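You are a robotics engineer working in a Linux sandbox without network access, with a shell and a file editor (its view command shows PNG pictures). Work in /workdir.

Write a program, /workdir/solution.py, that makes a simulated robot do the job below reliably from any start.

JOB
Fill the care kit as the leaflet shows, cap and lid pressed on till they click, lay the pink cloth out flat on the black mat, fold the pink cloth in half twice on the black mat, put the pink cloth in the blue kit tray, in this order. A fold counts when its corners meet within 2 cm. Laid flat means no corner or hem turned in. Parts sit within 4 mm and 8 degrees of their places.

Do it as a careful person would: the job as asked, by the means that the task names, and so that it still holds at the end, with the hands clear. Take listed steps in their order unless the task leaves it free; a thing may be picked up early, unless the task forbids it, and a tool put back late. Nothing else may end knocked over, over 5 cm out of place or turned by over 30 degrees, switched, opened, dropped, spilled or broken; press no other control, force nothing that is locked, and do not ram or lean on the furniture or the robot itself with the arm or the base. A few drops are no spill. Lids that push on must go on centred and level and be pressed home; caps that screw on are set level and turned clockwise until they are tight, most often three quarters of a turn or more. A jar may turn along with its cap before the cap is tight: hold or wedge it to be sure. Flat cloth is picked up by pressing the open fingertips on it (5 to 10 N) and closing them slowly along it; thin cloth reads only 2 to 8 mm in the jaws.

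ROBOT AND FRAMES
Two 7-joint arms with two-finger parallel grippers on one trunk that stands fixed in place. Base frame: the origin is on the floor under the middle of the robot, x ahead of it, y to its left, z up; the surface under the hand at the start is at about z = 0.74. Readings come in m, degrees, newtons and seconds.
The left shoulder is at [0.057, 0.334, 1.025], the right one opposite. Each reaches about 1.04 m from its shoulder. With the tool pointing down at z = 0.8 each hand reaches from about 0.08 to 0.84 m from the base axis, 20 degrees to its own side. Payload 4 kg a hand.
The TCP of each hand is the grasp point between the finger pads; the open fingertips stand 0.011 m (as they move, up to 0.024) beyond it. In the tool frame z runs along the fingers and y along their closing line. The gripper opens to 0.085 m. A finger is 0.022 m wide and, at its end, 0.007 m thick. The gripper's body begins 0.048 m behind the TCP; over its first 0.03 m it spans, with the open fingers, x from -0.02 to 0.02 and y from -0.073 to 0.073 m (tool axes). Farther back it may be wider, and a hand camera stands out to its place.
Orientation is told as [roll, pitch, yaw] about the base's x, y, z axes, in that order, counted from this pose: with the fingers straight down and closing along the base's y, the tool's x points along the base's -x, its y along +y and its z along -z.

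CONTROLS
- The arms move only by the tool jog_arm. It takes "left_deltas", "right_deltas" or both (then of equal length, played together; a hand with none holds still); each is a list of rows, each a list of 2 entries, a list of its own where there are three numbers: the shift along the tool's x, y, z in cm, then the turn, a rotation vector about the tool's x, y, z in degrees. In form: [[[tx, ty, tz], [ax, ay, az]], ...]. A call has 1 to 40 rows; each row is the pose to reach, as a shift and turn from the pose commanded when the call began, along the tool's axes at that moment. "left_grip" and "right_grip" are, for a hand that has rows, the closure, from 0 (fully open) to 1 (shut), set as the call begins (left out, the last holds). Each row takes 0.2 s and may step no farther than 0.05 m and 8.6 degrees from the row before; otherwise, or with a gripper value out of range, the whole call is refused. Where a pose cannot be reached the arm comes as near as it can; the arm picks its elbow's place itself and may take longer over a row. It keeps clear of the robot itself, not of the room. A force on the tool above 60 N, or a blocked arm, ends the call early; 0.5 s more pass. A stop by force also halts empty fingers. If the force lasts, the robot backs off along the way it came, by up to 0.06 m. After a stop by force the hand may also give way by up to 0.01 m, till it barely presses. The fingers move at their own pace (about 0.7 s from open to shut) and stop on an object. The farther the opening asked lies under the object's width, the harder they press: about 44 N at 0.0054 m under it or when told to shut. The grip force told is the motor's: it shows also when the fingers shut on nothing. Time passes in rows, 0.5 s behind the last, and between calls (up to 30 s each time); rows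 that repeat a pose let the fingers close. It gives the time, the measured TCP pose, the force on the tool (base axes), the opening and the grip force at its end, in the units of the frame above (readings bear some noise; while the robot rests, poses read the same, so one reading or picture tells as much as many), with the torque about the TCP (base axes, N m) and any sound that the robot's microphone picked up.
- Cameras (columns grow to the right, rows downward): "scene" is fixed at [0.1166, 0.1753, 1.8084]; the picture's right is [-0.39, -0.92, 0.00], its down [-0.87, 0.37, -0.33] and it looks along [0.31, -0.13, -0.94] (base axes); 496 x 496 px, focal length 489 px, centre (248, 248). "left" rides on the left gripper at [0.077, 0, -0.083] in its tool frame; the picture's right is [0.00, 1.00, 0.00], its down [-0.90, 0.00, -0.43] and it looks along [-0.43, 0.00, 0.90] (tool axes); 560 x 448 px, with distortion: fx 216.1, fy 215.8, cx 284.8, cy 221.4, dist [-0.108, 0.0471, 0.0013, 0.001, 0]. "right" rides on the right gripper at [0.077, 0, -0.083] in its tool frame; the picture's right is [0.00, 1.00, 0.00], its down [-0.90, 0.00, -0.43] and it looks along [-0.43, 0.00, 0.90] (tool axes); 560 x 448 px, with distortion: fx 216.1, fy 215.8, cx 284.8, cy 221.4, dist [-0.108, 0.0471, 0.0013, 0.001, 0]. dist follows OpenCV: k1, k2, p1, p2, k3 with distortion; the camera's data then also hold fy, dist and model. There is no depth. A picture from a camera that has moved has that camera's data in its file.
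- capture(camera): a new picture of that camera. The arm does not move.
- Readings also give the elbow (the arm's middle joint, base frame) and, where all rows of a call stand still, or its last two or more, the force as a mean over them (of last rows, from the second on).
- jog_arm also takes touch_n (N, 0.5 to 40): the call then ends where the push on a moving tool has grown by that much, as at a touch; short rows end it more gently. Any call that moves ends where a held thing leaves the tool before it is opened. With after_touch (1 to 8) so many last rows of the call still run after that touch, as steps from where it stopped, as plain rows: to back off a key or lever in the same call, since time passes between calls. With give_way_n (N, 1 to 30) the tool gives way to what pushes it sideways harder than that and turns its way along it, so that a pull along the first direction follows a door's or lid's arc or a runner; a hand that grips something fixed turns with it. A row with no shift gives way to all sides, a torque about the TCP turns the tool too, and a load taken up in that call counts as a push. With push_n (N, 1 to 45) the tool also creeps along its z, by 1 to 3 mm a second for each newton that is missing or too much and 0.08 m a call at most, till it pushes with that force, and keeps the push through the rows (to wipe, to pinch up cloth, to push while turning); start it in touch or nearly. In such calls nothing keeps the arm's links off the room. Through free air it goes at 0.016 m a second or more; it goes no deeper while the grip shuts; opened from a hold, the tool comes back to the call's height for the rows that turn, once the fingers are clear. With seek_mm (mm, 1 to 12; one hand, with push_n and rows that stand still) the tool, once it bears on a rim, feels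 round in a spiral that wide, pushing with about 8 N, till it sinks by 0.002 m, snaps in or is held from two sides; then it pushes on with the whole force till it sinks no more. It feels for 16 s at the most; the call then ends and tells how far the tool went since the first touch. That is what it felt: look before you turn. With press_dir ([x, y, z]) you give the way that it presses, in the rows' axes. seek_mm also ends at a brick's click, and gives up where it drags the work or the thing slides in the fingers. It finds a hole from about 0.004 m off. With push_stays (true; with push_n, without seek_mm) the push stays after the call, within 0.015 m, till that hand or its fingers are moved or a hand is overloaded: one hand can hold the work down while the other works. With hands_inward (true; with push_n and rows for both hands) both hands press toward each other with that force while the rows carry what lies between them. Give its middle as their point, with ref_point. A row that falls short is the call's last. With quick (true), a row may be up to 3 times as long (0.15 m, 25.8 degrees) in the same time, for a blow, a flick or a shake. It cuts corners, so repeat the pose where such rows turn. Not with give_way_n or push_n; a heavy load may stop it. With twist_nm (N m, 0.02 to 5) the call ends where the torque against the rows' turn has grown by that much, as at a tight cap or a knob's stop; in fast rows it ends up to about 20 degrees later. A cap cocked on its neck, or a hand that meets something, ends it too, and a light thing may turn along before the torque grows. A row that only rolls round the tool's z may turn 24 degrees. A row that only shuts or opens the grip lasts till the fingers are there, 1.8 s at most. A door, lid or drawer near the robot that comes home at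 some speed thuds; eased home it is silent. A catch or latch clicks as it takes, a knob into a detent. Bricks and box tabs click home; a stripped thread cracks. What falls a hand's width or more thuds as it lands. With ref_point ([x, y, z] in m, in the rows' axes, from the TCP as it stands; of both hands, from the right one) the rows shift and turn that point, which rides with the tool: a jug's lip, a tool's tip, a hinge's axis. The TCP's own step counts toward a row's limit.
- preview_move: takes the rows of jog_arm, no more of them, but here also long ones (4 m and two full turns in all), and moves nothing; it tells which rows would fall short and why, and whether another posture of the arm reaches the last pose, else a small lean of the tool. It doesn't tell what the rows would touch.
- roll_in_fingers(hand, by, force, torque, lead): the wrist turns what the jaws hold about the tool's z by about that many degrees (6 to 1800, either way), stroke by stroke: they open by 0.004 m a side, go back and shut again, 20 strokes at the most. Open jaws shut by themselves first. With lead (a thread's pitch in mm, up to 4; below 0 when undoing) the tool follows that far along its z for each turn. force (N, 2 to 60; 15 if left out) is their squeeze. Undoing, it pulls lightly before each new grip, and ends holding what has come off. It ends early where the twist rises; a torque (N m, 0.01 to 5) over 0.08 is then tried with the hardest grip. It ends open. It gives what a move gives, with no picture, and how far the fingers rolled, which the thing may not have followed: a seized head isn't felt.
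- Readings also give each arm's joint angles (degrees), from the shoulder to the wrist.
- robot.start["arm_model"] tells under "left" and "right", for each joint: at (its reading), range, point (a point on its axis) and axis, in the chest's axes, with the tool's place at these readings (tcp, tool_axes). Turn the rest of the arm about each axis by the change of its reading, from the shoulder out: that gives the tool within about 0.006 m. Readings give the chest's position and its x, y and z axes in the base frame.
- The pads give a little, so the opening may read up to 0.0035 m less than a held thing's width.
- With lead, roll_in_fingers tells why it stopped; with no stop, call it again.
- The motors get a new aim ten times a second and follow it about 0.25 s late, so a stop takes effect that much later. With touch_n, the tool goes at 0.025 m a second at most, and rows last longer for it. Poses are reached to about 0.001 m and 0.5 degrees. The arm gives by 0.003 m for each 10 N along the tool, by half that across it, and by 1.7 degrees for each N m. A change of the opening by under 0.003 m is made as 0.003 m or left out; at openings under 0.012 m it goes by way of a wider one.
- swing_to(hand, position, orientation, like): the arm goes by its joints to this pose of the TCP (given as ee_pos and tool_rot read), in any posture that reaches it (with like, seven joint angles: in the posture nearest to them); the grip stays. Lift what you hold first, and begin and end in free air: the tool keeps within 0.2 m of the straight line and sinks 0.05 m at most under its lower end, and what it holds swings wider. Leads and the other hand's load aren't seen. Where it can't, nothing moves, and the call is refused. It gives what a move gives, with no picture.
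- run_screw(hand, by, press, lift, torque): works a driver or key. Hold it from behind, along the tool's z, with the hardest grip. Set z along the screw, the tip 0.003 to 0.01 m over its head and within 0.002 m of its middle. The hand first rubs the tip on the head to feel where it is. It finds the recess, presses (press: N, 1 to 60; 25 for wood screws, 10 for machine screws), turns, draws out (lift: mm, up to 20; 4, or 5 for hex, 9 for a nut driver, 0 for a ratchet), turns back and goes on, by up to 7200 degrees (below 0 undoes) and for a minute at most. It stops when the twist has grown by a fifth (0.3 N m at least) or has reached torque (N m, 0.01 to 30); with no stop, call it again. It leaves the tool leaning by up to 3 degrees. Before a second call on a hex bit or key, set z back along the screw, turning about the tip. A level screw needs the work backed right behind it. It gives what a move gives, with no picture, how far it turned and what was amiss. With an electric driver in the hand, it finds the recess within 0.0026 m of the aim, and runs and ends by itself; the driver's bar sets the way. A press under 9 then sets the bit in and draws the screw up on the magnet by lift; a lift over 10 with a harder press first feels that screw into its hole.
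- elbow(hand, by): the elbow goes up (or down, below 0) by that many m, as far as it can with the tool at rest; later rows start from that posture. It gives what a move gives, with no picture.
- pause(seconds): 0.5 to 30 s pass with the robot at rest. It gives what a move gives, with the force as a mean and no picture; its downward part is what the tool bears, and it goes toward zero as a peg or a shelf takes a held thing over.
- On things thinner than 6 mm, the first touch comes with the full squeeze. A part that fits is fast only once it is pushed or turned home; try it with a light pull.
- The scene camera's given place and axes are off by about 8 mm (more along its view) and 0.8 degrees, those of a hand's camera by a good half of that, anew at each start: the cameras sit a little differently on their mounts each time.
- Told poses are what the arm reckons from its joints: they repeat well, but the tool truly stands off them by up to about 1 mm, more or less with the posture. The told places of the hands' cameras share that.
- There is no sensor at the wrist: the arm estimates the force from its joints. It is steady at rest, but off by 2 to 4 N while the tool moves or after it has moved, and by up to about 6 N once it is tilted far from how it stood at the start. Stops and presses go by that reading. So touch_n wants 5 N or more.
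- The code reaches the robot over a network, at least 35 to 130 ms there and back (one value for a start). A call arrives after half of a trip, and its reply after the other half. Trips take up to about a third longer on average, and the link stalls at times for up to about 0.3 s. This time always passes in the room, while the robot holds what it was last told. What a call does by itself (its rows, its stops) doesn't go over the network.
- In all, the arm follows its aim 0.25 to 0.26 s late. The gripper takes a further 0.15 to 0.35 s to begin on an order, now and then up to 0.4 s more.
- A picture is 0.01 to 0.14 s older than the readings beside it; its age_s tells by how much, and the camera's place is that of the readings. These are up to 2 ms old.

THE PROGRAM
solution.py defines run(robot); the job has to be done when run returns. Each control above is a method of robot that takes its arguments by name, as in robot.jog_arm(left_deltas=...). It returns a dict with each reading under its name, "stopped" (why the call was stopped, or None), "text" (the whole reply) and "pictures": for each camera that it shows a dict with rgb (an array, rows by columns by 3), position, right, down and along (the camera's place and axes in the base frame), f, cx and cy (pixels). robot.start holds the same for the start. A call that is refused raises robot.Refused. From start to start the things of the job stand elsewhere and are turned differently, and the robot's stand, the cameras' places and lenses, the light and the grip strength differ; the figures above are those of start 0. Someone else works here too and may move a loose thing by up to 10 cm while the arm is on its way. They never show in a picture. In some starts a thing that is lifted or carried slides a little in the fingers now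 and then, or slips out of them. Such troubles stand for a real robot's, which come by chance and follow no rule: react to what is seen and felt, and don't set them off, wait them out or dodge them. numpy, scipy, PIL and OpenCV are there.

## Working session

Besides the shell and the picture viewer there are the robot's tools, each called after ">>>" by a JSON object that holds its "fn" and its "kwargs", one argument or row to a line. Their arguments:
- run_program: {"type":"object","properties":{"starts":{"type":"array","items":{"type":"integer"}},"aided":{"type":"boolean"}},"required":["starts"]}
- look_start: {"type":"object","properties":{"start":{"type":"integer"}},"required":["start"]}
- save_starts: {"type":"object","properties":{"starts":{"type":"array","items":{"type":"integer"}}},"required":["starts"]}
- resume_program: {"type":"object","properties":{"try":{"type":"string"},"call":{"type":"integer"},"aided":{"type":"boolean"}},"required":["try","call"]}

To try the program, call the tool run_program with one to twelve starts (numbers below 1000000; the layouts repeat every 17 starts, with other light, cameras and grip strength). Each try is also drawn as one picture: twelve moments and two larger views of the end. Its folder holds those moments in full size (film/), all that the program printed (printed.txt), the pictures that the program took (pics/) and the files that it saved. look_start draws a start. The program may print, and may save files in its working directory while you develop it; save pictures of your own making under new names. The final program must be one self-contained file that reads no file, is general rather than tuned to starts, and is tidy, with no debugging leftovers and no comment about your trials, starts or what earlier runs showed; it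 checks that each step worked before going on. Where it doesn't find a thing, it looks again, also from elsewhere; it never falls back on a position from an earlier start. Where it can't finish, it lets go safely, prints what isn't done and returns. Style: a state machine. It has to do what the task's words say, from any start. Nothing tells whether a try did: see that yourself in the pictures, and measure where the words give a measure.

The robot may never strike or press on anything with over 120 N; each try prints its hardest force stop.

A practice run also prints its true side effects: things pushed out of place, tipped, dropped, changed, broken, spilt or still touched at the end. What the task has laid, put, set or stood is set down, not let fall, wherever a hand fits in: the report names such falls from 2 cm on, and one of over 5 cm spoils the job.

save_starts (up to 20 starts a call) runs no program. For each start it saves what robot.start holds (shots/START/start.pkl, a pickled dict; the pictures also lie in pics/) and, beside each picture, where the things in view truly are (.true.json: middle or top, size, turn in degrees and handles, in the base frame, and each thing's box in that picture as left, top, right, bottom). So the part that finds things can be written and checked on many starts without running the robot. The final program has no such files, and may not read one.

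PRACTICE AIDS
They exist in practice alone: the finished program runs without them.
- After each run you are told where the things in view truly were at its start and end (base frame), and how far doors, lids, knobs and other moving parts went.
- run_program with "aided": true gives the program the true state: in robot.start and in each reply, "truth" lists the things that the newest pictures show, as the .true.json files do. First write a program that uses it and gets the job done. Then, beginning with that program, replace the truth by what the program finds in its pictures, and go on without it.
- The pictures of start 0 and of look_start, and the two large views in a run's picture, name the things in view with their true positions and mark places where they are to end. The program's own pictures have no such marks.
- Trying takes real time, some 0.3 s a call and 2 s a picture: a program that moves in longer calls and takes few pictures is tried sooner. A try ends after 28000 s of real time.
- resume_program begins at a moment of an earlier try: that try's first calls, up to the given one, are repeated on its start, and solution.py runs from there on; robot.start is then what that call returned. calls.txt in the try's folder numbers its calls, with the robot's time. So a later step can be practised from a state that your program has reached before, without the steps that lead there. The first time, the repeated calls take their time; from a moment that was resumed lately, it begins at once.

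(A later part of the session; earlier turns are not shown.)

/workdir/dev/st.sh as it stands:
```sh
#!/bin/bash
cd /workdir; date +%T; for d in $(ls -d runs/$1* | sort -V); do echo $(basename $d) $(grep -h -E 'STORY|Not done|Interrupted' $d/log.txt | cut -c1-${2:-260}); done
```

```bash
cd /workdir; ls runs | tail -40; for r in 089 090 091 092; do echo == $r; dev/st.sh $r 420; done
```

```text
084_start56
084_start57
084_start58
084_start60
084_start61
084_start63
084_start64
084_start65
084_start66
084_start67
085_start57
086_start57
087_start57
088_start63
089_start63
090_start63
091_start68
091_start71
091_start72
091_start76
091_start77
091_start82
091_start84
091_start85
091_start88
091_start93
091_start94
091_start99
092_start102
092_start103
092_start104
092_start105
092_start106
092_start107
092_start110
092_start111
092_start113
092_start115
092_start116
092_start118
== 089
12:12:06
089_start63 STORY s63 {'beta': 38} hang all15 [1,4][13,1][6,3] J2.0/3.6 24 laid all18 [3,1][12,-7][15,9]
== 090
12:12:06
090_start63 STORY s63 {'side': 0.05} hang all18 [1,5][14,1][6,4] J2.0/3.2 24 laid all22 [3,3][-1,-12][9,8]
== 091
12:12:06
091_start68 Interrupted: the hand fell short STORY sur k k k k k k k k 22 D 49 D 57 D 64 S 66 S 78 S 83 S 86 S 89 S 92 S S S 97 P2.0/2.0 J2.0/2.0 50 T-B[21,13][-8,13] h1 h-0 P5.5/1.5 J37.6/37.6 42 T-B[27,19][1,16] REJECTED
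091_start71 Interrupted: the fingers are empty STORY sur rec sur k k k k k k k k 31 D 46 D 66 S 72 S 91 S 97 S 96 S 98 S 98 S 97 I 98 P2.0/2.0 J2.0/2.0 49 T-B[-1,6][4,17] h-0 h-2 h0 P0.0/3.2 J38.3/38.0 45 T-B[1,6][12,14] REJECTED
091_start72 STORY sur k k k k k k k k 28 D 51 D 59 S 77 S 80 S 95 S 98 S 95 S 95 I 98 C 99 P2.3/2.1 J2.3/2.1 49 T-B[1,-1][1,1] h-1 h-5 h0 P6.3/2.3 J38.0/38.0 43 T-B[4,5][6,5] REJECTED
091_start76 STORY sur k k k k k k k k 27 D 42 D 70 S 79 S 94 S 96 S 97 I 99 P1.9/2.3 J1.9/2.3 50 T-B[-2,0][4,6] h-2 h-3 h0 P2.3/4.2 R3.4 J1.9/3.0 24 all21 [3,2][3,-19][2,1] F1.5 J1.5 26 all24 [2,1][0,-20][-7,-21]
091_start77 STORY sur k k k k k k k k 34 D 34 D 53 D 70 S 78 S 93 S 95 S 95 S 95 I S 96 S 97 I 98 C 96 C 96 I 98 P2.0/2.0 J2.0/2.0 50 T-B[-1,-2][-4,-4] h-2 h-4 h-0 P7.5/3.6 R4.8 J2.3/3.6 25 all24 [-24,4][-9,-6][-9,5] F4.4 J4.4 25 all14 [-14,-2][-9,-6][-1,-2]
091_start82 Gave up, as CAP. Not done: lay the cloth flat; fold it in half; fold it in half again; put it in the tray STORY sur k k k k k k k k 34 D 44 D 50 D 53 D 64 S 79 S 77 S 77 S 77 C 79 S 81 S 81 S 81 S 81 D 89 S 95 S 95 S 93 S C 96 S 97 S 97 S 94 I 97 C 94 S
091_start84 STORY sur k k k k k k k k 28 D 46 D 63 S 98 C 100 P2.3/1.9 J2.3/1.9 50 T-B[-1,-1][-1,2] h-2 h-2 h-0 P1.1/2.3 J37.6/38.0 44 T-B[6,-3][3,5] REJECTED
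091_start85 STORY sur k k k k k k k k 23 D 51 D 56 D 62 S 55 D 59 S 81 S 91 S 93 S 94 S 98 P2.3/2.3 J2.3/2.3 49 T-B[-2,3][-2,-2] h-2 h-6 h-5 h-0 P8.4/3.2 R3.5 J2.3/4.3 25 all18 [2,1][9,-10][0,6] F3.5 J3.2 25 all11 [3,1][8,-5][0,2]
091_start88 STORY sur k k k k k k k k 31 D 48 D 70 S 85 S 92 S 97 S 97 S 94 I 97 C 95 S 97 C 98 P2.3/2.0 J2.3/2.0 49 T-B[-2,-1][6,6] h-0 h-3 h-0 P2.3/2.9 R2.3 J2.0/2.3 25 all25 [-4,3][-8,-22][-2,1] F3.6 J3.6 25 all10 [-2,-1][-2,-10][-1,-2]
091_start93 STORY sur k k k k k k k k 26 D 40 D 54 D 79 S 93 S 96 C 95 S 98 P2.4/2.4 J2.4/2.4 49 T-B[-2,-1][3,2] h-1 h-6 h-3 h0 P2.0/1.5 J38.4/38.4 41 T-B[0,3][5,2] REJECTED
091_start94 Gave up, as CAP. Not done: lay the cloth flat; fold it in half; fold it in half again; put it in the tray STORY sur k k k k k k k k 33 D 35 D 52 D 65 S 77 S 78 S 79 S 80 S 80 S 81 C 82 S 83 S 82 S 83 S 83 S 83 C 83 S 83 S 83 S 83 S 84 P2.6/2.9 J2.6/2.6 91 S 92 S 92 S 92 C 91 S
091_start99 STORY sur k k k k k k k k 34 D 41 D 49 D 62 S 59 S 66 S S 92 S 87 S C 98 P2.4/2.1 J2.4/2.1 49 T-B[19,7][-4,5] h0 h-0 P1.8/3.5 R2.8 J1.8/2.8 24 all32 [-14,1][-24,-18][-2,5] F1.8 J0.0 22 all29 [-13,1][-23,-18][-4,2] F2.1 J1.0 25 all52 [-5,0][-13,-27][37,-21]
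== 092
12:12:06
092_start102 STORY 22 D 48 D 68 S 84 S 87 S 91 S 92 S 94 S 96 S 96 C 98 Q 98 P2.4/2.4 J2.4/2.4 50 T-B[-2,-2][2,1] h-1 h-1 h-0 P6.4/4.0 R5.2 J2.4/5.6 25 all13 [5,3][4,-10][4,2] P2.0 J2.0 25 all17 [4,2][1,-15][0,-10]
092_start103 STORY 29 D 77 S 90 S 91 S 96 S 98 P2.4/2.4 J2.4/2.4 50 T-B[-3,-6][2,-11] h-2 h0 P9.2/3.2 R2.0 DROPPED J38.4/37.7 42 T-B[0,-4][9,-15] REJECTED
092_start104 Not done: it took too many tries to put the cloth in the tray STORY 32 D 76 S 90 S 90 S 96 S 97 S 96 I 98 C 98 P2.2/1.9 J2.2/1.9 50 T-B[-2,-4][0,-2] h-0 h-0 P7.0/4.1 R3.3 J1.9/3.7 25 all6 [2,1][2,-5][2,-2] P0.0 J0.0 24 all6 [2,1][2,-5][1,-5] P1.5 J0.0 24 all6 [2,0][2,-5][1,-6] P0.0 J0.0 24 all5 [2,0][2,-5][1,-5] P1.1 J0.0 24 all5 [2,0][2,-5][1,-5] P0.7 J0.7 24 all6 [1,0][2,-5][1,-6] P1.1 J0.0 24 all7 [1,0][2,-5][1,-7]
092_start105 Interrupted: the hand fell short Not done: the tray is nowhere to be seen STORY 31 D 69 S 93 S 96 S 95 I 95 C 95 S 97 I 96 C 96 P2.4/2.4 J2.4/2.4 FLIP 91 S S 92 S C 91 S 90 S 90 C P2.0/2.0 J2.0/2.0 FLIP 95 S 98 S 98 I 99 P2.4/2.0 J2.4/2.0 50 T-B[-1,3][7,18] h1 h-1 P2.0/3.1 R4.4 J2.0/4.8 25 all11 [-2,4][2,-6][-5,1] P1.7 J1.7 25 all14 [-4,2][1,-6][-12,-7]
092_start106 Interrupted: the hand fell short Interrupted: the hand fell short Not done: CAP STORY 28 D 50 D 65 S 84 S 86 S 85 S 91 S 93 C 93 S 95 S 94 C 93 D 92 S 87 S 91 S 92 S 93 94 S 94 S 94 C 94 D 93 S 93 S 92 S 93 C 94 S 95 S 94 S 94 C 94 94 S 95 C
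092_start107 STORY 29 D 75 S 88 S 88 S 94 S 96 S 96 P2.0/2.4 J2.0/2.4 49 T-B[-2,-5][2,-9] h-0 h0 P6.5/3.1 R4.1 J1.7/4.8 25 all9 [-7,1][1,-4][-6,-1] P2.0 J2.0 25 all10 [-6,1][-1,-8][-7,-7]
092_start110 STORY 26 D 71 S 95 S 97 S 97 S 97 I 98 P2.4/2.4 J2.4/2.4 50 T-B[-3,-3][4,1] h-1 h-1 P9.2/3.6 R2.8 J1.6/2.8 25 all29 [3,2][4,-27][1,2] P2.0 J2.0 26 all25 [4,-1][1,-25][-10,-20]
092_start111 Not done: the tray is nowhere to be seen STORY 33 D 64 S 68 S 65 S 97 S 98 S 97 I 100 P2.3/2.3 J2.3/2.3 50 T-B[-2,2][10,3] h-2 h-4 h-0 P4.7/2.7 R2.3 J1.6/2.7 26 all26 [-13,7][10,-5][-6,11] P1.6 J1.6 25 all34 [-8,-2][4,-11][-8,-10]
092_start113 STORY 27 D 74 S 90 S 87 S 95 S 95 S 97 Q 99 P2.1/2.3 J2.1/2.3 50 T-B[-3,1][-1,-4] h0 h-0 P8.4/3.2 R2.3 J4.0/2.3 25 all18 [-4,-1][6,-16][-5,-4] P2.1 J2.1 26 all22 [-2,-2][3,-19][-10,-20]
092_start115 Not done: the tray is nowhere to be seen STORY 30 D 62 S 70 S 75 S S 91 S 97 C 98 P2.4/2.4 J2.4/2.4 49 T-B[-1,1][-2,1] h-1 h-3 h-0 P1.9/3.5 R4.9 J1.9/5.1 25 all6 [4,3][2,-3][4,-1] P0.8 J0.8 24 all5 [4,2][2,-3][3,-2] P1.1 J1.1 26 all36 [7,2][2,-1][1,-25]
092_start116 Not done: it took too many tries to fold the cloth again STORY 34 D 72 S 96 S S 94 I 95 C 95 S 99 C 99 P2.3/2.3 J2.3/2.3 49 T-B[-2,-1][3,-3] MOVED J47.3 49 T-B[-2,-1][3,-3] MOVED J47.3 49 T-B[-2,-1][3,-3] MOVED J47.3 49 T-B[-2,-1][3,-3] MOVED J47.3 49 T-B[-2,-1][3,-3] MOVED J47.3 49 T-B[-2,-1][3,-3]
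092_start118 STORY 28 D 69 S S 95 S S 95 I 98 P2.4/2.4 J2.4/2.4 50 T-B[-3,-8][19,-10] MOVED J47.2 50 T-B[-3,-8][19,-10] MOVED J47.2 50 T-B[-3,-8][19,-10] h0 h-1 P8.8/2.4 R3.6 DROPPED J39.2/38.4 43 T-B[3,2][25,-28] REJECTED
```

```bash
cd /workdir; cat dev/c3.py; python3 dev/c3.py runs/092_start*; grep -h "open" runs/092_start111/log.txt | grep -v cloth | head -20; ls dev; ls *.md dev/*.md dev/*.txt 2>/dev/null
```

```text
"""c3.py RUNDIR.. : corner 3's height and shortening (along its diagonal) at each look and call of the folds"""
import sys,re,numpy as np
for d in sys.argv[1:]:
    L=open('/workdir/runs/'+d+'/log.txt').read().split('\n'); out=[]; last=None; st=''
    for l in L:
        if l.startswith('STATE'): st=l.split()[1]
        if 'cloth [[' in l:
            c=np.array(eval(l[l.index('[['):l.index(']]')+2]))
            if st=='inspect': t=f'[z{c[3,2]} s{np.linalg.norm((c[0]+c[2]-c[1]-c[3])[:2]):.0f}]'
            elif st.startswith('fold'): t=f'{st[5]}{c[3,2]}'
            else: t=st[0].upper()
            if t!=last: out.append(t)
            last=t
    print(d,' '.join(out))
    open 0.34
    open 0.65
    open 0.7
    open 0.67
    open 0.99
    open 1.0
    open 0.99
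    open 1.0
    open 0.52
    open 0.27
    open 0.27
band.py
base3.py
base5.py
base8.py
c3.py
counter
counter2
e11.py
e12.py
e13.py
e14.py
e15.py
e16.py
e17.py
e18.py
e19.py
e20.py
e21.py
e22.py
e23.py
e24.py
e25.py
e26.py
e27.py
e28.py
e29.py
e30.py
e31.py
e32.py
e33.py
e34.py
e35.py
e36.py
e37.py
e38.py
evalspot.py
exp1.py
exp10.py
exp2.py
exp3.py
exp4.py
exp5.py
exp6.py
exp7.py
exp8.py
exp9.py
f2.py
fake.py
fin.py
inhand.py
last.py
ld.py
ld2.py
ld3.py
lg.py
lib0.py
lib1.py
look1.py
mk.sh
mm.py
mo.py
mont.py
nokit.py
off.py
old_built.py
p2.py
p3.py
p4.py
p5.py
plan
res.py
rows.py
seg.sh
show.sh
spy.py
src_ctx10a
src_ctx11a
src_ctx12a
src_ctx13a
src_ctx14a
src_ctx15a
src_ctx5
src_ctx7
src_ctx9a
st.sh
t1.py
tb.py
vis1.py
xs.py
zoom.py
zs.py
NOTES.mdTraceback (most recent call last):
  File "/workdir/dev/c3.py", line 4, in <module>
    L=open('/workdir/runs/'+d+'/log.txt').read().split('\n'); out=[]; last=None; st=''
      ~~~~^^^^^^^^^^^^^^^^^^^^^^^^^^^^^^^
FileNotFoundError: [Errno 2] No such file or directory: '/workdir/runs/runs/092_start102/log.txt'
```

```bash
cd /workdir; grep -n "STATE" runs/092_start104/log.txt | head -60; dev/seg.sh 092_start104 1 2 2>/dev/null | head -5; cat dev/seg.sh; cat runs/092_start104/printed.txt | tail -20 | cut -c1-600
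```

```text
1:STATE begin t=0.0 wall=0
5:STATE calibrate t=13.8 wall=24
18:STATE begin t=30.3 wall=78
20:STATE calibrate t=34.5 wall=86
39:STATE inspect t=55.2 wall=138
55:STATE draw_out t=62.6 wall=157
67:STATE inspect t=81.0 wall=240
75:STATE smooth t=83.6 wall=247
85:STATE inspect t=97.4 wall=292
97:STATE smooth t=103.6 wall=305
107:STATE inspect t=115.6 wall=347
115:STATE smooth t=118.2 wall=354
125:STATE inspect t=130.2 wall=393
133:STATE smooth t=134.0 wall=403
143:STATE inspect t=143.6 wall=432
151:STATE smooth t=146.0 wall=440
161:STATE inspect t=155.2 wall=465
169:STATE iron t=158.2 wall=473
179:STATE inspect t=167.4 wall=499
187:STATE centre t=170.2 wall=506
197:STATE inspect t=178.9 wall=532
205:STATE square_up t=181.3 wall=538
207:STATE fold_once t=181.3 wall=538
251:STATE inspect t=225.7 wall=731
260:STATE fold_twice t=229.5 wall=740
329:STATE inspect t=293.1 wall=1214
339:STATE stow t=295.7 wall=1222
376:STATE check_stowed t=322.8 wall=1349
385:STATE stow t=326.0 wall=1358
424:STATE check_stowed t=359.0 wall=1471
433:STATE stow t=362.2 wall=1480
470:STATE check_stowed t=391.3 wall=1598
479:STATE stow t=394.6 wall=1607
518:STATE check_stowed t=428.6 wall=1691
527:STATE stow t=431.8 wall=1700
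564:STATE check_stowed t=459.6 wall=1820
573:STATE stow t=462.8 wall=1829
612:STATE check_stowed t=496.4 wall=1932
621:STATE stow t=499.6 wall=1938

#1 t=7.7 l [500,350,1050] [-0,20,-180] w=85.1/0.0 
#2 t=13.0 r [400,-400,1050] [0,20,-159] w=85.1/0.1 
#3 t=13.8 l [500,350,1049] [-0,20,-180] w=85.1/0.0 r [400,-400,1050] [0,20,-159] w=85.1/0.1 STATE calibrate t=13.8 wall=24 
#4 t=16.1 r [461,-199,1092] [0,11,180] w=85.1/0.1 
#!/bin/bash
# seg.sh RUNDIR FROM TO [width]: log between two patterns, one line a call
sed -n "/$2/,/$3/p" /workdir/runs/$1/log.txt | sed -E 's/F=\[[^]]*\]//g; s/\{[^}]*\}//; s/\.[0-9]([],])/\1/g' | paste -sd' ' | sed 's/  #/\n#/g' | sed -E 's/ +/ /g; s/, /,/g' | cut -c1-${4:-200}
```

```bash
cd /workdir; python3 dev/c3.py $(cd runs; ls -d 092_* 091_*) | cut -c1-330
```

```text
091_start68 C [z1 s92] D [z1 s79] D [z1 s47] D [z1 s109] S [z1 s62] S [z1 s120] S [z1 s92] S [z1 s87] S [z1 s88] S [z1 s87] S [z1 s42] S [z1 s13] S [z1 s4] o1 o36 o1 o2 [z2 s29] t2 R [z2 s26]
091_start71 C [z1 s139] D [z1 s88] D [z1 s103] S [z1 s108] S [z1 s67] S [z27 s35] S [z27 s35] S [z10 s15] S [z10 s15] S [z10 s18] I [z10 s14] o10 o47 o10 [z10 s12] t10 [z10 s14]
091_start72 C [z1 s166] D [z1 s98] D [z1 s45] S [z1 s67] S [z10 s83] S [z10 s29] S [z11 s10] S [z11 s9] S [z11 s10] I [z11 s4] C [z9 s2] o9 o10 o9 o39 o10 [z10 s2] t10 t9 t10 t11 t12 [z12 s2]
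091_start76 C [z1 s174] D [z1 s141] D [z1 s119] S [z24 s72] S [z25 s36] S [z25 s18] S [z25 s22] I [z14 s2] o14 o36 o18 [z18 s8] t18 t17 t15 t16 t18 t17 t16 t17 t41 t1 [z1 s18] S C F
091_start77 C [z1 s127] D [z1 s109] D [z1 s130] D [z1 s71] S [z1 s48] S [z1 s51] S [z26 s31] S [z27 s25] S [z28 s30] I [z16 s19] S [z13 s18] S [z16 s21] I [z12 s17] C [z10 s20] C [z10 s19] I [z13 s16] o13 o14 o13 o10 o11 o12 o11 o13 o10 o47 o7 [z7 s4] t7 t8 t9 t8 t7 t5 t6 t7 t8 t32 t1 [z1 s25] S C F
091_start82 C [z1 s146] D [z1 s109] D [z0 s156] D [z1 s70] D [z1 s95] S [z1 s65] S [z1 s80] S [z1 s21] S [z1 s75] C [z1 s27] S [z1 s58] S [z1 s29] S [z1 s59] S [z1 s30] D [z1 s152] S [z1 s85] S [z1 s84] S [z1 s80] S [z1 s83] C [z1 s78] S [z1 s57] S [z1 s58] S [z1 s55] I [z1 s56] C [z1 s62] S R
091_start84 C [z2 s127] D [z2 s149] D [z2 s110] S [z3 s9] C [z2 s4] o2 o4 o2 o3 o4 o3 o2 o35 o3 o4 o3 [z3 s3] t3 t4 t3 t2 t3 [z3 s9]
091_start85 C [z1 s92] D [z1 s96] D [z1 s45] D [z1 s75] S [z1 s177] D [z1 s86] S [z1 s83] S [z1 s66] S [z1 s50] S [z1 s37] S [z1 s12] o1 o41 o2 [z2 s5] t2 t1 t2 t41 t1 [z1 s19] S C F
091_start88 C [z1 s139] D [z1 s110] D [z16 s55] S [z27 s48] S [z27 s31] S [z27 s28] S [z27 s29] S [z27 s32] I [z10 s16] C [z10 s20] S [z10 s19] C [z7 s6] o7 o6 o5 o6 o41 o12 [z12 s11] t12 t11 t10 t11 t10 t56 t3 [z3 s22] S C F
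091_start93 C [z1 s174] D [z1 s97] D [z19 s102] D [z10 s129] S [z14 s24] S [z14 s10] C [z14 s8] S [z13 s6] o13 o37 o14 [z14 s6] t14 t15 t14 t15 t14 [z14 s5]
091_start94 C [z1 s127] D [z1 s109] D [z1 s115] D [z1 s128] S [z1 s68] S [z1 s64] S [z1 s60] S [z1 s48] S [z1 s71] S [z1 s54] C [z1 s65] S [z1 s42] S [z1 s56] S [z1 s41] S [z1 s69] S [z1 s38] C [z1 s64] S [z1 s46] S [z1 s58] S [z1 s45] S [z1 s69] L [z22 s111] S [z22 s111] S [z22 s109] S [z22 s113] C [z22 s112] S R
091_start99 C [z1 s146] D [z1 s130] D [z0 s169] D [z1 s193] S [z1 s153] S [z1 s24] S [z1 s52] S [z1 s36] S [z1 s96] S [z1 s8] C [z1 s5] o1 o38 o1 [z1 s23] t1 t2 t1 t3 t36 t1 [z1 s42] S C S C F
092_start102 C [z1 s92] D [z1 s37] D [z19 s69] S [z14 s123] S [z14 s111] S [z14 s103] S [z16 s69] S [z15 s48] S [z15 s15] S [z15 s10] C [z15 s6] S [z15 s2] o15 o14 o35 o15 [z15 s5] t15 t14 t15 t14 t15 t14 t15 t14 t41 t1 [z1 s10] S C F
092_start103 C [z1 s122] D [z1 s159] S [z1 s126] S [z1 s98] S [z1 s48] S [z1 s10] o1 o37 o1 [z1 s7] t1 t2 t1 [z1 s14]
092_start104 C [z1 s153] D [z1 s151] S [z1 s97] S [z1 s82] S [z1 s11] S [z1 s11] S [z1 s9] I [z1 s5] C [z1 s6] o1 o34 o2 [z2 s3] t2 t1 t2 t33 t1 [z1 s3] S C S C S C S C S C S C
092_start105 C [z1 s137] D [z1 s117] S [z26 s47] S [z26 s38] S [z26 s41] I [z23 s40] C [z24 s46] S [z17 s62] I [z24 s38] C [z24 s41] T [z26 s105] S [z19 s112] S [z19 s109] S [z18 s113] C [z19 s113] S [z19 s113] S [z20 s113] C [z18 s112] T [z19 s17] S [z21 s22] S [z21 s23] I [z20 s16] o20 o19 o46 o21 [z21 s17] t21 t20 t52 t1 R [z
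092_start106 C [z1 s166] D [z1 s110] D [z1 s145] S [z1 s118] S [z1 s118] S [z1 s111] S [z1 s104] S [z1 s111] C [z1 s119] S [z1 s105] S [z1 s110] C [z1 s113] D [z1 s124] S [z1 s127] S [z1 s126] S [z1 s127] S [z1 s112] C R [z1 s115] S [z1 s108] S [z1 s107] C [z1 s105] D [z1 s117] S [z1 s108] S [z1 s107] S [z1 s107] C [z1 s108] S [
092_start107 C [z1 s169] D [z1 s177] S [z2 s138] S [z1 s115] S [z1 s57] S [z1 s12] S [z1 s8] o1 o37 o5 [z5 s6] t5 t6 t5 t4 t5 t36 t1 [z1 s2] S C F
092_start110 C [z1 s174] D [z1 s107] S [z26 s36] S [z26 s23] S [z12 s12] S [z12 s21] I [z6 s1] o6 o5 o6 o5 o6 o38 o7 [z7 s8] t7 t8 t7 t8 t7 t47 t1 [z1 s28] S C F
092_start111 C [z1 s127] D [z1 s184] S [z1 s124] S [z22 s109] S [z23 s38] S [z23 s49] S [z23 s44] I [z25 s18] o25 o24 o25 o24 o25 o24 o45 o25 [z25 s12] t25 t24 t23 t24 t25 t24 t51 t0 [z0 s9] S C S
092_start113 C [z1 s227] D [z1 s165] S [z1 s98] S [z1 s91] S [z1 s13] S [z1 s17] S [z1 s6] S [z1 s5] o1 o34 o1 [z1 s5] t1 t2 t1 t2 t1 t2 t1 t39 t1 [z1 s15] S C F
092_start115 C [z1 s179] D [z1 s152] S [z1 s114] S [z1 s105] S [z1 s72] S [z1 s26] S [z1 s16] C [z1 s2] o1 o36 o1 [z1 s1] t1 t2 t33 t1 [z1 s2] S C S C S
092_start116 C [z1 s146] D [z1 s75] S [z1 s83] S [z1 s76] S [z1 s77] I [z1 s102] C [z1 s103] S [z1 s9] C [z1 s3] o1 o47 o1 [z1 s5] t1 [z1 s5] t1 [z1 s5] t1 [z1 s5] t1 [z1 s5] t1 [z1 s5]
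092_start118 C [z2 s127] D [z7 s116] S [z3 s38] S [z4 s18] S [z5 s7] S [z6 s8] I [z4 s8] o4 o3 o4 o39 o4 o5 [z5 s22] t5 [z5 s22] t5 [z5 s22] t5 t4 t5 t4 t5 t4 t5 t6 t5 t4 t5 t6 t5 [z5 s37]
```

```bash
cd /workdir; dev/seg.sh 092_start104 "STATE stow" "STATE check_stowed" 220 | head -24; ls runs/092_start104 | head -60 | paste -sd' '
```

```text
STATE stow t=295.7 wall=1222 
#140 t=298.0 l [500,350,1049] [0,20,180] w=84.7/0.0 cloth [[-77,3,1],[-75,4,2],[-75,1,3],[-75,-2,1]] 0.27 
#141 t=300.8 r [416,-109,1091] [0,11,179] w=30.3/0.1 cloth [[-77,3,1],[-75,4,2],[-75,1,3],[-75,-2,1]] 0.27 
#142 capture right align ([475,-110],-0.39,[],0.94) corners ('sides',[150,145,153,155],'diag',[222,204]) 
#143 t=303.8 r [475,87,832] [-0,-0,-175] w=36.3/0.0 cloth [[-77,3,1],[-75,4,2],[-75,1,3],[-75,-2,1]] 0.27 
#144 capture right lies_in True 
#145 t=305.2 r [475,87,779] [-1,-0,-175] w=36.3/0.1 cloth [[-77,3,1],[-75,4,2],[-75,0,3],[-75,-2,1]] 0.27 
#146 t=306.8 r [475,89,764] [-2,-0,-175] w=37.4/0.8 cloth [[-77,3,2],[-75,4,2],[-76,-1,3],[-75,-2,1]] 0.27 
#147 t=308.1 r [475,92,764] [-2,0,-175] w=31.1/0.8 cloth [[-77,3,2],[-75,4,2],[-76,-1,3],[-75,-2,1]] 0.27 
#148 t=309.3 r [475,94,765] [-1,0,-175] w=24.4/0.3 cloth [[-77,3,2],[-75,4,2],[-76,-1,3],[-75,-2,1]] 0.27 
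#149 t=310.6 r [475,97,766] [-1,0,-175] w=16.3/0.1 cloth [[-77,3,2],[-75,4,2],[-76,-1,3],[-75,-2,1]] 0.27 
#150 t=311.9 r [475,99,766] [-1,0,-175] w=11.5/0.6 cloth [[-77,3,2],[-75,4,2],[-76,-1,3],[-75,-2,1]] 0.27 
#151 t=313.6 r [474,104,766] [-2,0,-175] w=0.0/2.0 cloth [[-77,3,2],[-75,4,2],[-76,-3,4],[-75,-2,1]] 0.27 
#152 t=314.6 r [473,102,767] [-1,0,-175] w=0.0/0.1 cloth [[-77,3,2],[-75,4,2],[-76,-3,4],[-75,-2,1]] 0.27 gather [('right',[5,0,0],0,0.0)] 
#153 t=316.2 r [473,102,767] [-1,0,-175] w=30.0/0.2 cloth [[-77,3,2],[-75,4,2],[-76,-2,4],[-75,-2,1]] 0.27 
#154 t=317.2 r [473,103,767] [-1,0,-175] w=30.0/0.0 cloth [[-77,3,2],[-75,4,2],[-76,-2,3],[-75,-2,1]] 0.27 
#155 t=318.8 r [474,102,822] [-1,0,-175] w=30.0/0.0 cloth [[-77,3,2],[-75,4,2],[-76,-2,4],[-75,-2,1]] 0.27 
#156 t=322.8 r [399,-399,1050] [-0,20,-160] w=30.0/0.0 cloth [[-77,3,2],[-75,4,2],[-76,-2,4],[-75,-2,1]] 0.27 STATE check_stowed t=322.8 wall=1349 STATE stow t=326.0 wall=1358 
#159 t=329.7 l [500,350,1049] [0,20,-179] w=85.1/0.0 cloth [[-77,3,2],[-75,4,2],[-76,-2,4],[-75,-2,1]] 0.27 
#160 t=332.4 r [417,-110,1093] [0,12,179] w=30.0/0.1 cloth [[-77,3,2],[-75,4,2],[-76,-2,4],[-75,-2,1]] 0.27 
#161 capture right align ([475,-109],-0.07,[],0.99) corners ('sides',[148,137,152,156],'diag',[222,197]) 
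#162 t=335.4 r [475,87,832] [0,-0,-171] w=35.9/0.1 cloth [[-77,3,2],[-75,4,2],[-76,-2,4],[-75,-2,1]] 0.27 
#163 capture right lies_in True 
#164 t=336.8 r [474,86,779] [-1,0,-171] w=35.9/0.1 cloth [[-77,3,2],[-75,4,2],[-76,-2,4],[-75,-2,1]] 0.27 
calls.txt cap_005.pkl cap_007.pkl cap_009.pkl cap_011.pkl cap_013.pkl cap_016.pkl cap_018.pkl cap_020.pkl cap_022.pkl cap_024.pkl cap_026.pkl cap_028.pkl cap_030.pkl cap_032.pkl cap_039.pkl cap_045.pkl cap_047.pkl cap_053.pkl cap_059.pkl cap_065.pkl cap_071.pkl cap_077.pkl cap_083.pkl cap_086.pkl cap_105.pkl cap_108.pkl cap_109.pkl cap_114.pkl cap_131.pkl cap_139.pkl cap_142.pkl cap_144.pkl cap_158.pkl cap_161.pkl cap_163.pkl cap_178.pkl cap_181.pkl cap_183.pkl cap_197.pkl cap_200.pkl cap_202.pkl cap_217.pkl cap_220.pkl cap_222.pkl cap_236.pkl cap_239.pkl cap_241.pkl cap_256.pkl dbg_032.png dbg_039.png dbg_047.png dbg_053.png dbg_059.png dbg_065.png dbg_071.png dbg_077.png dbg_083.png dbg_105.png dbg_139.png
```

```bash
cd /workdir; cat dev/ld.py | head -30; python3 dev/ld.py 092; python3 dev/ld.py 091; cat dev/ld2.py | head -8; python3 dev/ld2.py $(cd runs; ls -d 092_* 091_*) 2>&1 | cut -c1-260
```

```text
"""ld.py RUNS: corner offsets through the second lay-down"""
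import sys,glob,re,numpy as np
for no in sys.argv[1:]:
  for d in sorted(glob.glob(f'/workdir/runs/{no}_*'),key=lambda d:int(d.split('start')[-1])):
    L=open(d+'/log.txt').read().split('\n')
    tr=[i for i,l in enumerate(L) if l.strip().startswith('trail')]
    f2=[i for i,l in enumerate(L) if 'STATE fold_twice' in l]; f1=[i for i,l in enumerate(L) if 'STATE fold_once' in l]
    if not f2 or tr[-1]<f2[-1]: continue
    cl=lambda l:np.array(eval(l[l.index('[['):l.index(']]')+2]))
    flat=cl([l for l in L[:f1[-1]] if 'cloth [[' in l][-1]); o=np.argsort(-flat@[2,-1,0]); br=np.argmax(flat@[1,-1,0]); o=[br]+list(o[1:])
    seg=L[f2[-1]:tr[-1]]; calls=[(seg[i],cl(seg[i+1])) for i in range(len(seg)-1) if seg[i].startswith('  #') and 'cloth [[' in seg[i+1]]
    k=max(i for i,(l,c) in enumerate(calls) if "_grip" in l)
    s=lambda v:str(np.asarray(v).tolist()).replace(' ','')
    hang,end,op,fin=calls[k-2][1][o],calls[k-1][1][o],calls[k][1][o],calls[-1][1][o]
    F=[round(eval(f)[2],1) for f in re.findall(r'F=(\[.*?\])',calls[k-1][0])]
    print(d[14:].replace('_start','s'),'hang z',s(hang[:,2]),'end',s((end-end[0])[1:,:2]),'F',s(F),'moved y',s((fin-end)[:,1]),'x',s((fin-end)[:,0]))
092s102 hang z [33,32,41,37] end [[4,3],[6,-10],[3,1]] F [11.9,2.3] moved y [0,0,0,1] x [2,3,0,3]
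092s104 hang z [30,32,33,38] end [[1,1],[2,-5],[2,-2]] F [1.2,3.6] moved y [-1,-1,-1,-1] x [-1,0,-1,-1]
092s107 hang z [33,32,36,36] end [[-7,1],[1,-4],[-5,-1]] F [3.4,1.0] moved y [0,0,0,0] x [0,0,0,-1]
092s110 hang z [36,38,47,40] end [[3,2],[3,-26],[2,2]] F [2.6,3.2] moved y [1,1,0,1] x [-1,-1,0,-2]
092s111 hang z [35,33,51,36] end [[-13,7],[9,-5],[-5,9]] F [8.1,6.1] moved y [-4,-4,-4,-2] x [-2,-2,-1,-3]
092s113 hang z [29,32,39,41] end [[-4,-1],[6,-16],[-5,-4]] F [9.2,7.2] moved y [-1,-1,-1,-1] x [0,0,0,0]
092s115 hang z [31,30,33,37] end [[4,4],[2,-3],[4,0]] F [-0.5,0.0] moved y [0,-1,0,-1] x [0,0,0,0]
091s76 hang z [29,30,41,35] end [[4,1],[2,-15],[3,-1]] F [2.5,5.7] moved y [-4,-3,-8,-2] x [-2,-3,-1,-3]
091s77 hang z [32,27,33,36] end [[-23,3],[-9,-6],[-8,3]] F [7.7,1.3] moved y [0,1,0,2] x [0,-1,0,-1]
091s85 hang z [38,36,41,41] end [[5,2],[10,-10],[2,3]] F [14.9,3.6] moved y [0,-1,0,3] x [1,-2,0,-1]
091s88 hang z [32,35,56,41] end [[-4,3],[-8,-22],[-3,-1]] F [6.4,1.8] moved y [0,0,0,2] x [1,1,1,2]
091s99 hang z [36,34,40,35] end [[-15,1],[-24,-17],[-3,4]] F [2.0,4.6] moved y [-1,-1,-2,0] x [0,1,0,1]
"""ld2.py RUNDIRS: how far each layer is drawn in, call by call, in the second fold"""
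import sys,glob,re,numpy as np
for d in sys.argv[1:]:
    L=open('/workdir/runs/'+d+'/log.txt').read().split('\n')
    f2=[i for i,l in enumerate(L) if 'STATE fold_twice' in l]; f1=[i for i,l in enumerate(L) if 'STATE fold_once' in l]
    cl=lambda l:np.array(eval(l[l.index('[['):l.index(']]')+2]))
    flat=cl([l for l in L[:f1[-1]] if 'cloth [[' in l][-1]); o=np.argsort(-flat@[2,-1,0]); br=np.argmax(flat@[1,-1,0]); o=[br]+list(o[1:])
    seg=L[f2[-1]:]; calls=[(seg[i],cl(seg[i+1])[o]) for i in range(len(seg)-1) if seg[i].startswith('  #') and 'cloth [[' in seg[i+1]]
091_start68 w48 F9  | w47 F2  | w47 F4 B0 T3 x0,0 | w47 F8 B0 T2 x0,0 | w42 F9 B1 T1 x0,1 | w36 F8 B3 T2 x-1,1 | w30 F6 B19 T14 x-4,0 | w23 F8 B18 T17 x-2,2 | w18 F8 B25 T23 x-4,2 | w12 F6 B44 T43 x-8,0 | w2 F5 B55 T52 x-9,-1 | w2 F-0 B56 T53 x-9,-2 | w14 F1 B
091_start71 w47 F5  | w47 F-1  | w47 F-0 B0 T3 x0,2 | w47 F-1 B0 T4 x0,2 | w47 F2  | w41 F2 B2 T7 x0,3 | w34 F4 B9 T14 x-1,3 | w30 F3 B14 T19 x0,5 | w23 F4 B20 T25 x-1,4 | w17 F4 B25 T29 x-2,4 | w11 F3 B32 T37 x-3,4 | w3 F1 B42 T45 x-5,1 | w3 F-2 B41 T44 x-6,0
091_start72 w48 F9  | w47 F3  | w47 F2 B1 T3 x0,0 | w47 F3 B1 T6 x0,0 | w47 F6 B1 T7 x0,0 | w40 F9 B6 T10 x0,2 | w34 F8 B9 T15 x0,3 | w28 F7 B16 T22 x2,5 | w23 F6 B23 T28 x0,3 | w18 F8 B27 T31 x1,5 | w8 F8 B34 T38 x0,4 | w2 F6 B41 T44 x-1,3 | w2 F-1 B42 T45 x-
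091_start76 w48 F10  | w47 F2  | w47 F2 B1 T3 x0,0 | w47 F3 B1 T5 x0,-1 | w48 F5  | w42 F4 B2 T7 x0,1 | w36 F4 B8 T13 x-1,2 | w30 F6 B16 T21 x0,5 | w24 F7 B21 T25 x-3,2 | w18 F7 B35 T39 x-5,0 | w12 F6 B35 T39 x-4,2 | w5 F4 B42 T44 x-4,2 | w4 F0 B42 T43 x2,8 | 
091_start77 w48 F8  | w47 F1  | w47 F0 B1 T3 x0,1 | w47 F0 B1 T5 x0,2 | w47 F4 B1 T7 x0,2 | w43 F4 B2 T8 x0,1 | w38 F6 B6 T12 x0,4 | w31 F7 B12 T18 x0,5 | w25 F5 B18 T24 x-1,4 | w18 F5 B33 T38 x-6,0 | w16 F6 B39 T41 x-5,2 | w4 F4 B40 T43 x-4,3 | w4 F0 B42 T43 
Traceback (most recent call last):
  File "/workdir/dev/ld2.py", line 7, in <module>
    flat=cl([l for l in L[:f1[-1]] if 'cloth [[' in l][-1]); o=np.argsort(-flat@[2,-1,0]); br=np.argmax(flat@[1,-1,0]); o=[br]+list(o[1:])
                           ~~^^^^
IndexError: list index out of range
```

```bash
cd /workdir; for d in 7 9a 10a 11a 12a 13a 14a; do echo == $d; grep -hE "^[A-Z_]+ = Grip" dev/src_ctx$d/*.py; sed -n '/def stow/,/def check_stowed/p' dev/src_ctx$d/6*.py | grep -E "hold|pinch|gather" | cut -c1-170; done; cat dev/res.py; for r in 074 075 076 077 078 079 080 081 082 083 084; do ls -d runs/${r}_* 2>/dev/null | wc -l; done | paste -sd' '
```

```text
== 7
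ONE_LAYER = Grip(0.044, 0.003, 0.5)
MIDDLE = Grip(0.042, 0.021, 0.0, 0.0)
TWO_LAYERS = Grip(0.046, 0.003, 2.0)
FOUR_LAYERS = Grip(0.048, 0.005, 4.5)
        hold = self.best_hold(hand, self.shape.hem(-inward, (near_right + far_right) / 2), inward, FOUR_LAYERS)
        self.pinch({hand: hold})
        self.carry([{hand: reaching(hand, [0, 0, tip_length(0)], point, hold.pose.heading)} for point in way], 0.015)
== 9a
RIDGE = Grip(0.042, 0.021, 0.0, 0.0)  # astride a line to fold along
HEM = Grip(0.044, 0.003, 0.5, 0.5)
FOLDED_EDGE = Grip(0.048, 0.005, 4.5, 0.5)
        holds = {'right': self.best_hold('right', self.shape.hem(-inward, (near_right + far_right) / 2), inward, FOLDED_EDGE)}
        self.approach(holds)
        self.pinch(holds)
        start, heading = self.hands.pose['right'].tip, holds['right'].pose.heading
== 10a
RIDGE = Grip(0.042, 0.021, 0.0, 0.0)  # astride a line to fold along
HEM = Grip(0.044, 0.003, 0.5, 0.5)
        holds = {'right': self.best_hold('right', spine + inward * 0.013, along, RIDGE)}
        self.approach(holds)
        holds = self.land(holds)
        self.gather(holds)
        start, hold = self.hands.pose['right'].tip, holds['right']
        heading = hold.pose.heading + wrap(self.tray.turn - bearing(along))
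        self.spread({'right': replace(hold, pose=self.hands.pose['right'], level=hold.level + 0.004)})
== 11a
RIDGE = Grip(0.042, 0.021, 0.0, 0.0)  # astride a line to fold along
HEM = Grip(0.044, 0.003, 0.5, 0.5)
FLAP = Grip(0.036, 0.018, 0.0, 0.5)  # astride a fold that stands up
        hold = self.best_hold('right', self.shape.hem(-inward, (near_right + far_right) / 2), inward, FLAP)
        self.approach({'right': hold})
        self.hands.move(right=[hold.closed_to(FLAP.opening, TABLE + z) for z in (0.02, 0.005)], step=0.012)
            self.hands.play({'right': [hold.closed_to(opening, TABLE + 0.005)] * 2}, opening if opening > 0.01 else 0.0)
        heading = hold.pose.heading + wrap(self.tray.turn - bearing(along))
== 12a
RIDGE = Grip(0.047, 0.0235, 0.0, 0.0)  # astride a line to fold along
HEM = Grip(0.044, 0.003, 0.5, 0.5)
FLAP = Grip(0.036, 0.018, 0.0, 0.5)  # astride a fold that stands up
        hold = self.best_hold('right', self.shape.hem(-inward, (near_right + far_right) / 2), inward, FLAP)
        self.approach({'right': hold})
        self.hands.move(right=[hold.closed_to(FLAP.opening, TABLE + z) for z in (0.02, 0.005)], step=0.012)
            self.hands.play({'right': [hold.closed_to(opening, TABLE + 0.005)] * 2}, opening if opening > 0.01 else 0.0)
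        heading = hold.pose.heading + wrap(self.tray.turn - bearing(along))
== 13a
RIDGE = Grip(0.047, 0.0235, 0.0, 0.0)  # astride a line to fold along
HEM = Grip(0.044, 0.003, 0.5, 0.5)
FLAP = Grip(0.036, 0.018, 0.0, 0.5)  # astride a fold that stands up
        hold = self.best_hold('right', self.shape.hem(-inward, (near_right + far_right) / 2), inward, FLAP)
        self.approach({'right': hold})
        self.hands.move(right=[hold.closed_to(FLAP.opening, TABLE + z) for z in (0.02, 0.005)], step=0.012)
            self.hands.play({'right': [hold.closed_to(opening, TABLE + 0.005)] * 2}, opening if opening > 0.01 else 0.0)
        heading = hold.pose.heading + wrap(tray.turn - bearing(along))
== 14a
RIDGE = Grip(0.047, 0.0235, 0.0, 0.0)  # astride a line to fold along
HEM = Grip(0.044, 0.003, 0.5, 0.5)
FLAP = Grip(0.036, 0.018, 0.0, 0.5)  # astride a fold that stands up
        hold = self.best_hold('right', fold, inward, FLAP) or Hold(tips_at(at(fold, TABLE), bearing(along)), inward, FLAP)
        heading = hold.pose.heading + wrap(tray.turn - bearing(along))
        if not self.approach({'right': hold}) or not self.pinch_flap(hold, max(0.007 - 0.002 * tries, 0.001) + 0.004 * entered):


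# ---- set-up for resumed experiments (aided): given mat and mounts, no obstacles
import re as _re
def setup(robot, log):
    """log: the log of the try that is resumed; mat, tray and mounts are read from it."""
    rows = [eval(l.split('align', 1)[1]) for l in open(log) if l.strip().startswith('align')]
    rows = [r for r in rows if r[2]]
    (tray, tturn, rmount, _), (mat, mturn, lmount, _) = rows[0], rows[-1]
    robot.start = robot.pause(seconds=0.5)
    hands = Hands(robot); kit = KitJob(hands)
    hands.mounts = {'left': np.array(lmount) / 1000, 'right': np.array(rmount) / 1000}
    kit.tray = Place(at(np.array(tray) / 1000, TABLE), tturn)
    for n in KIT_ORDER: kit.seated[n] = kit.tray.local(kit.seat_of(n))
    job = SPY.job = ClothJob(hands, kit)
    job.mat = Place(at(np.array(mat) / 1000, TABLE), mturn)
    job.room = Room(job.mat, [], kit)
    job.room.gaps = np.maximum(job.mat.origin[0] + 0.2 - square(job.mat.origin + grid(0.6, Room.STEP))[..., 0], 0)
    SPY.flat = np.array([[1, 1, 0], [1, -1, 0], [-1, -1, 0], [-1, 1, 0]])
    return job
def variant():
    f = '/workdir/dev/counter'; n = int(open(f).read()); open(f, 'w').write(str(n + 1)); return n
def shot(job, tag, hand='left'):
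    v = job.hands.look(hand); cv2.imwrite(f'x_{SPY.n:03d}_{tag}.png', v.rgb[..., ::-1].astype(np.uint8)); return v
def say(job, tag):
    print('SAY', tag, _i(SPY.C() - job.mat.origin), 'jaws', [_r(job.hands.opening(h)) for h in ('left', 'right')])
8 10 1 1 1 12 12 12 12 12 12
```

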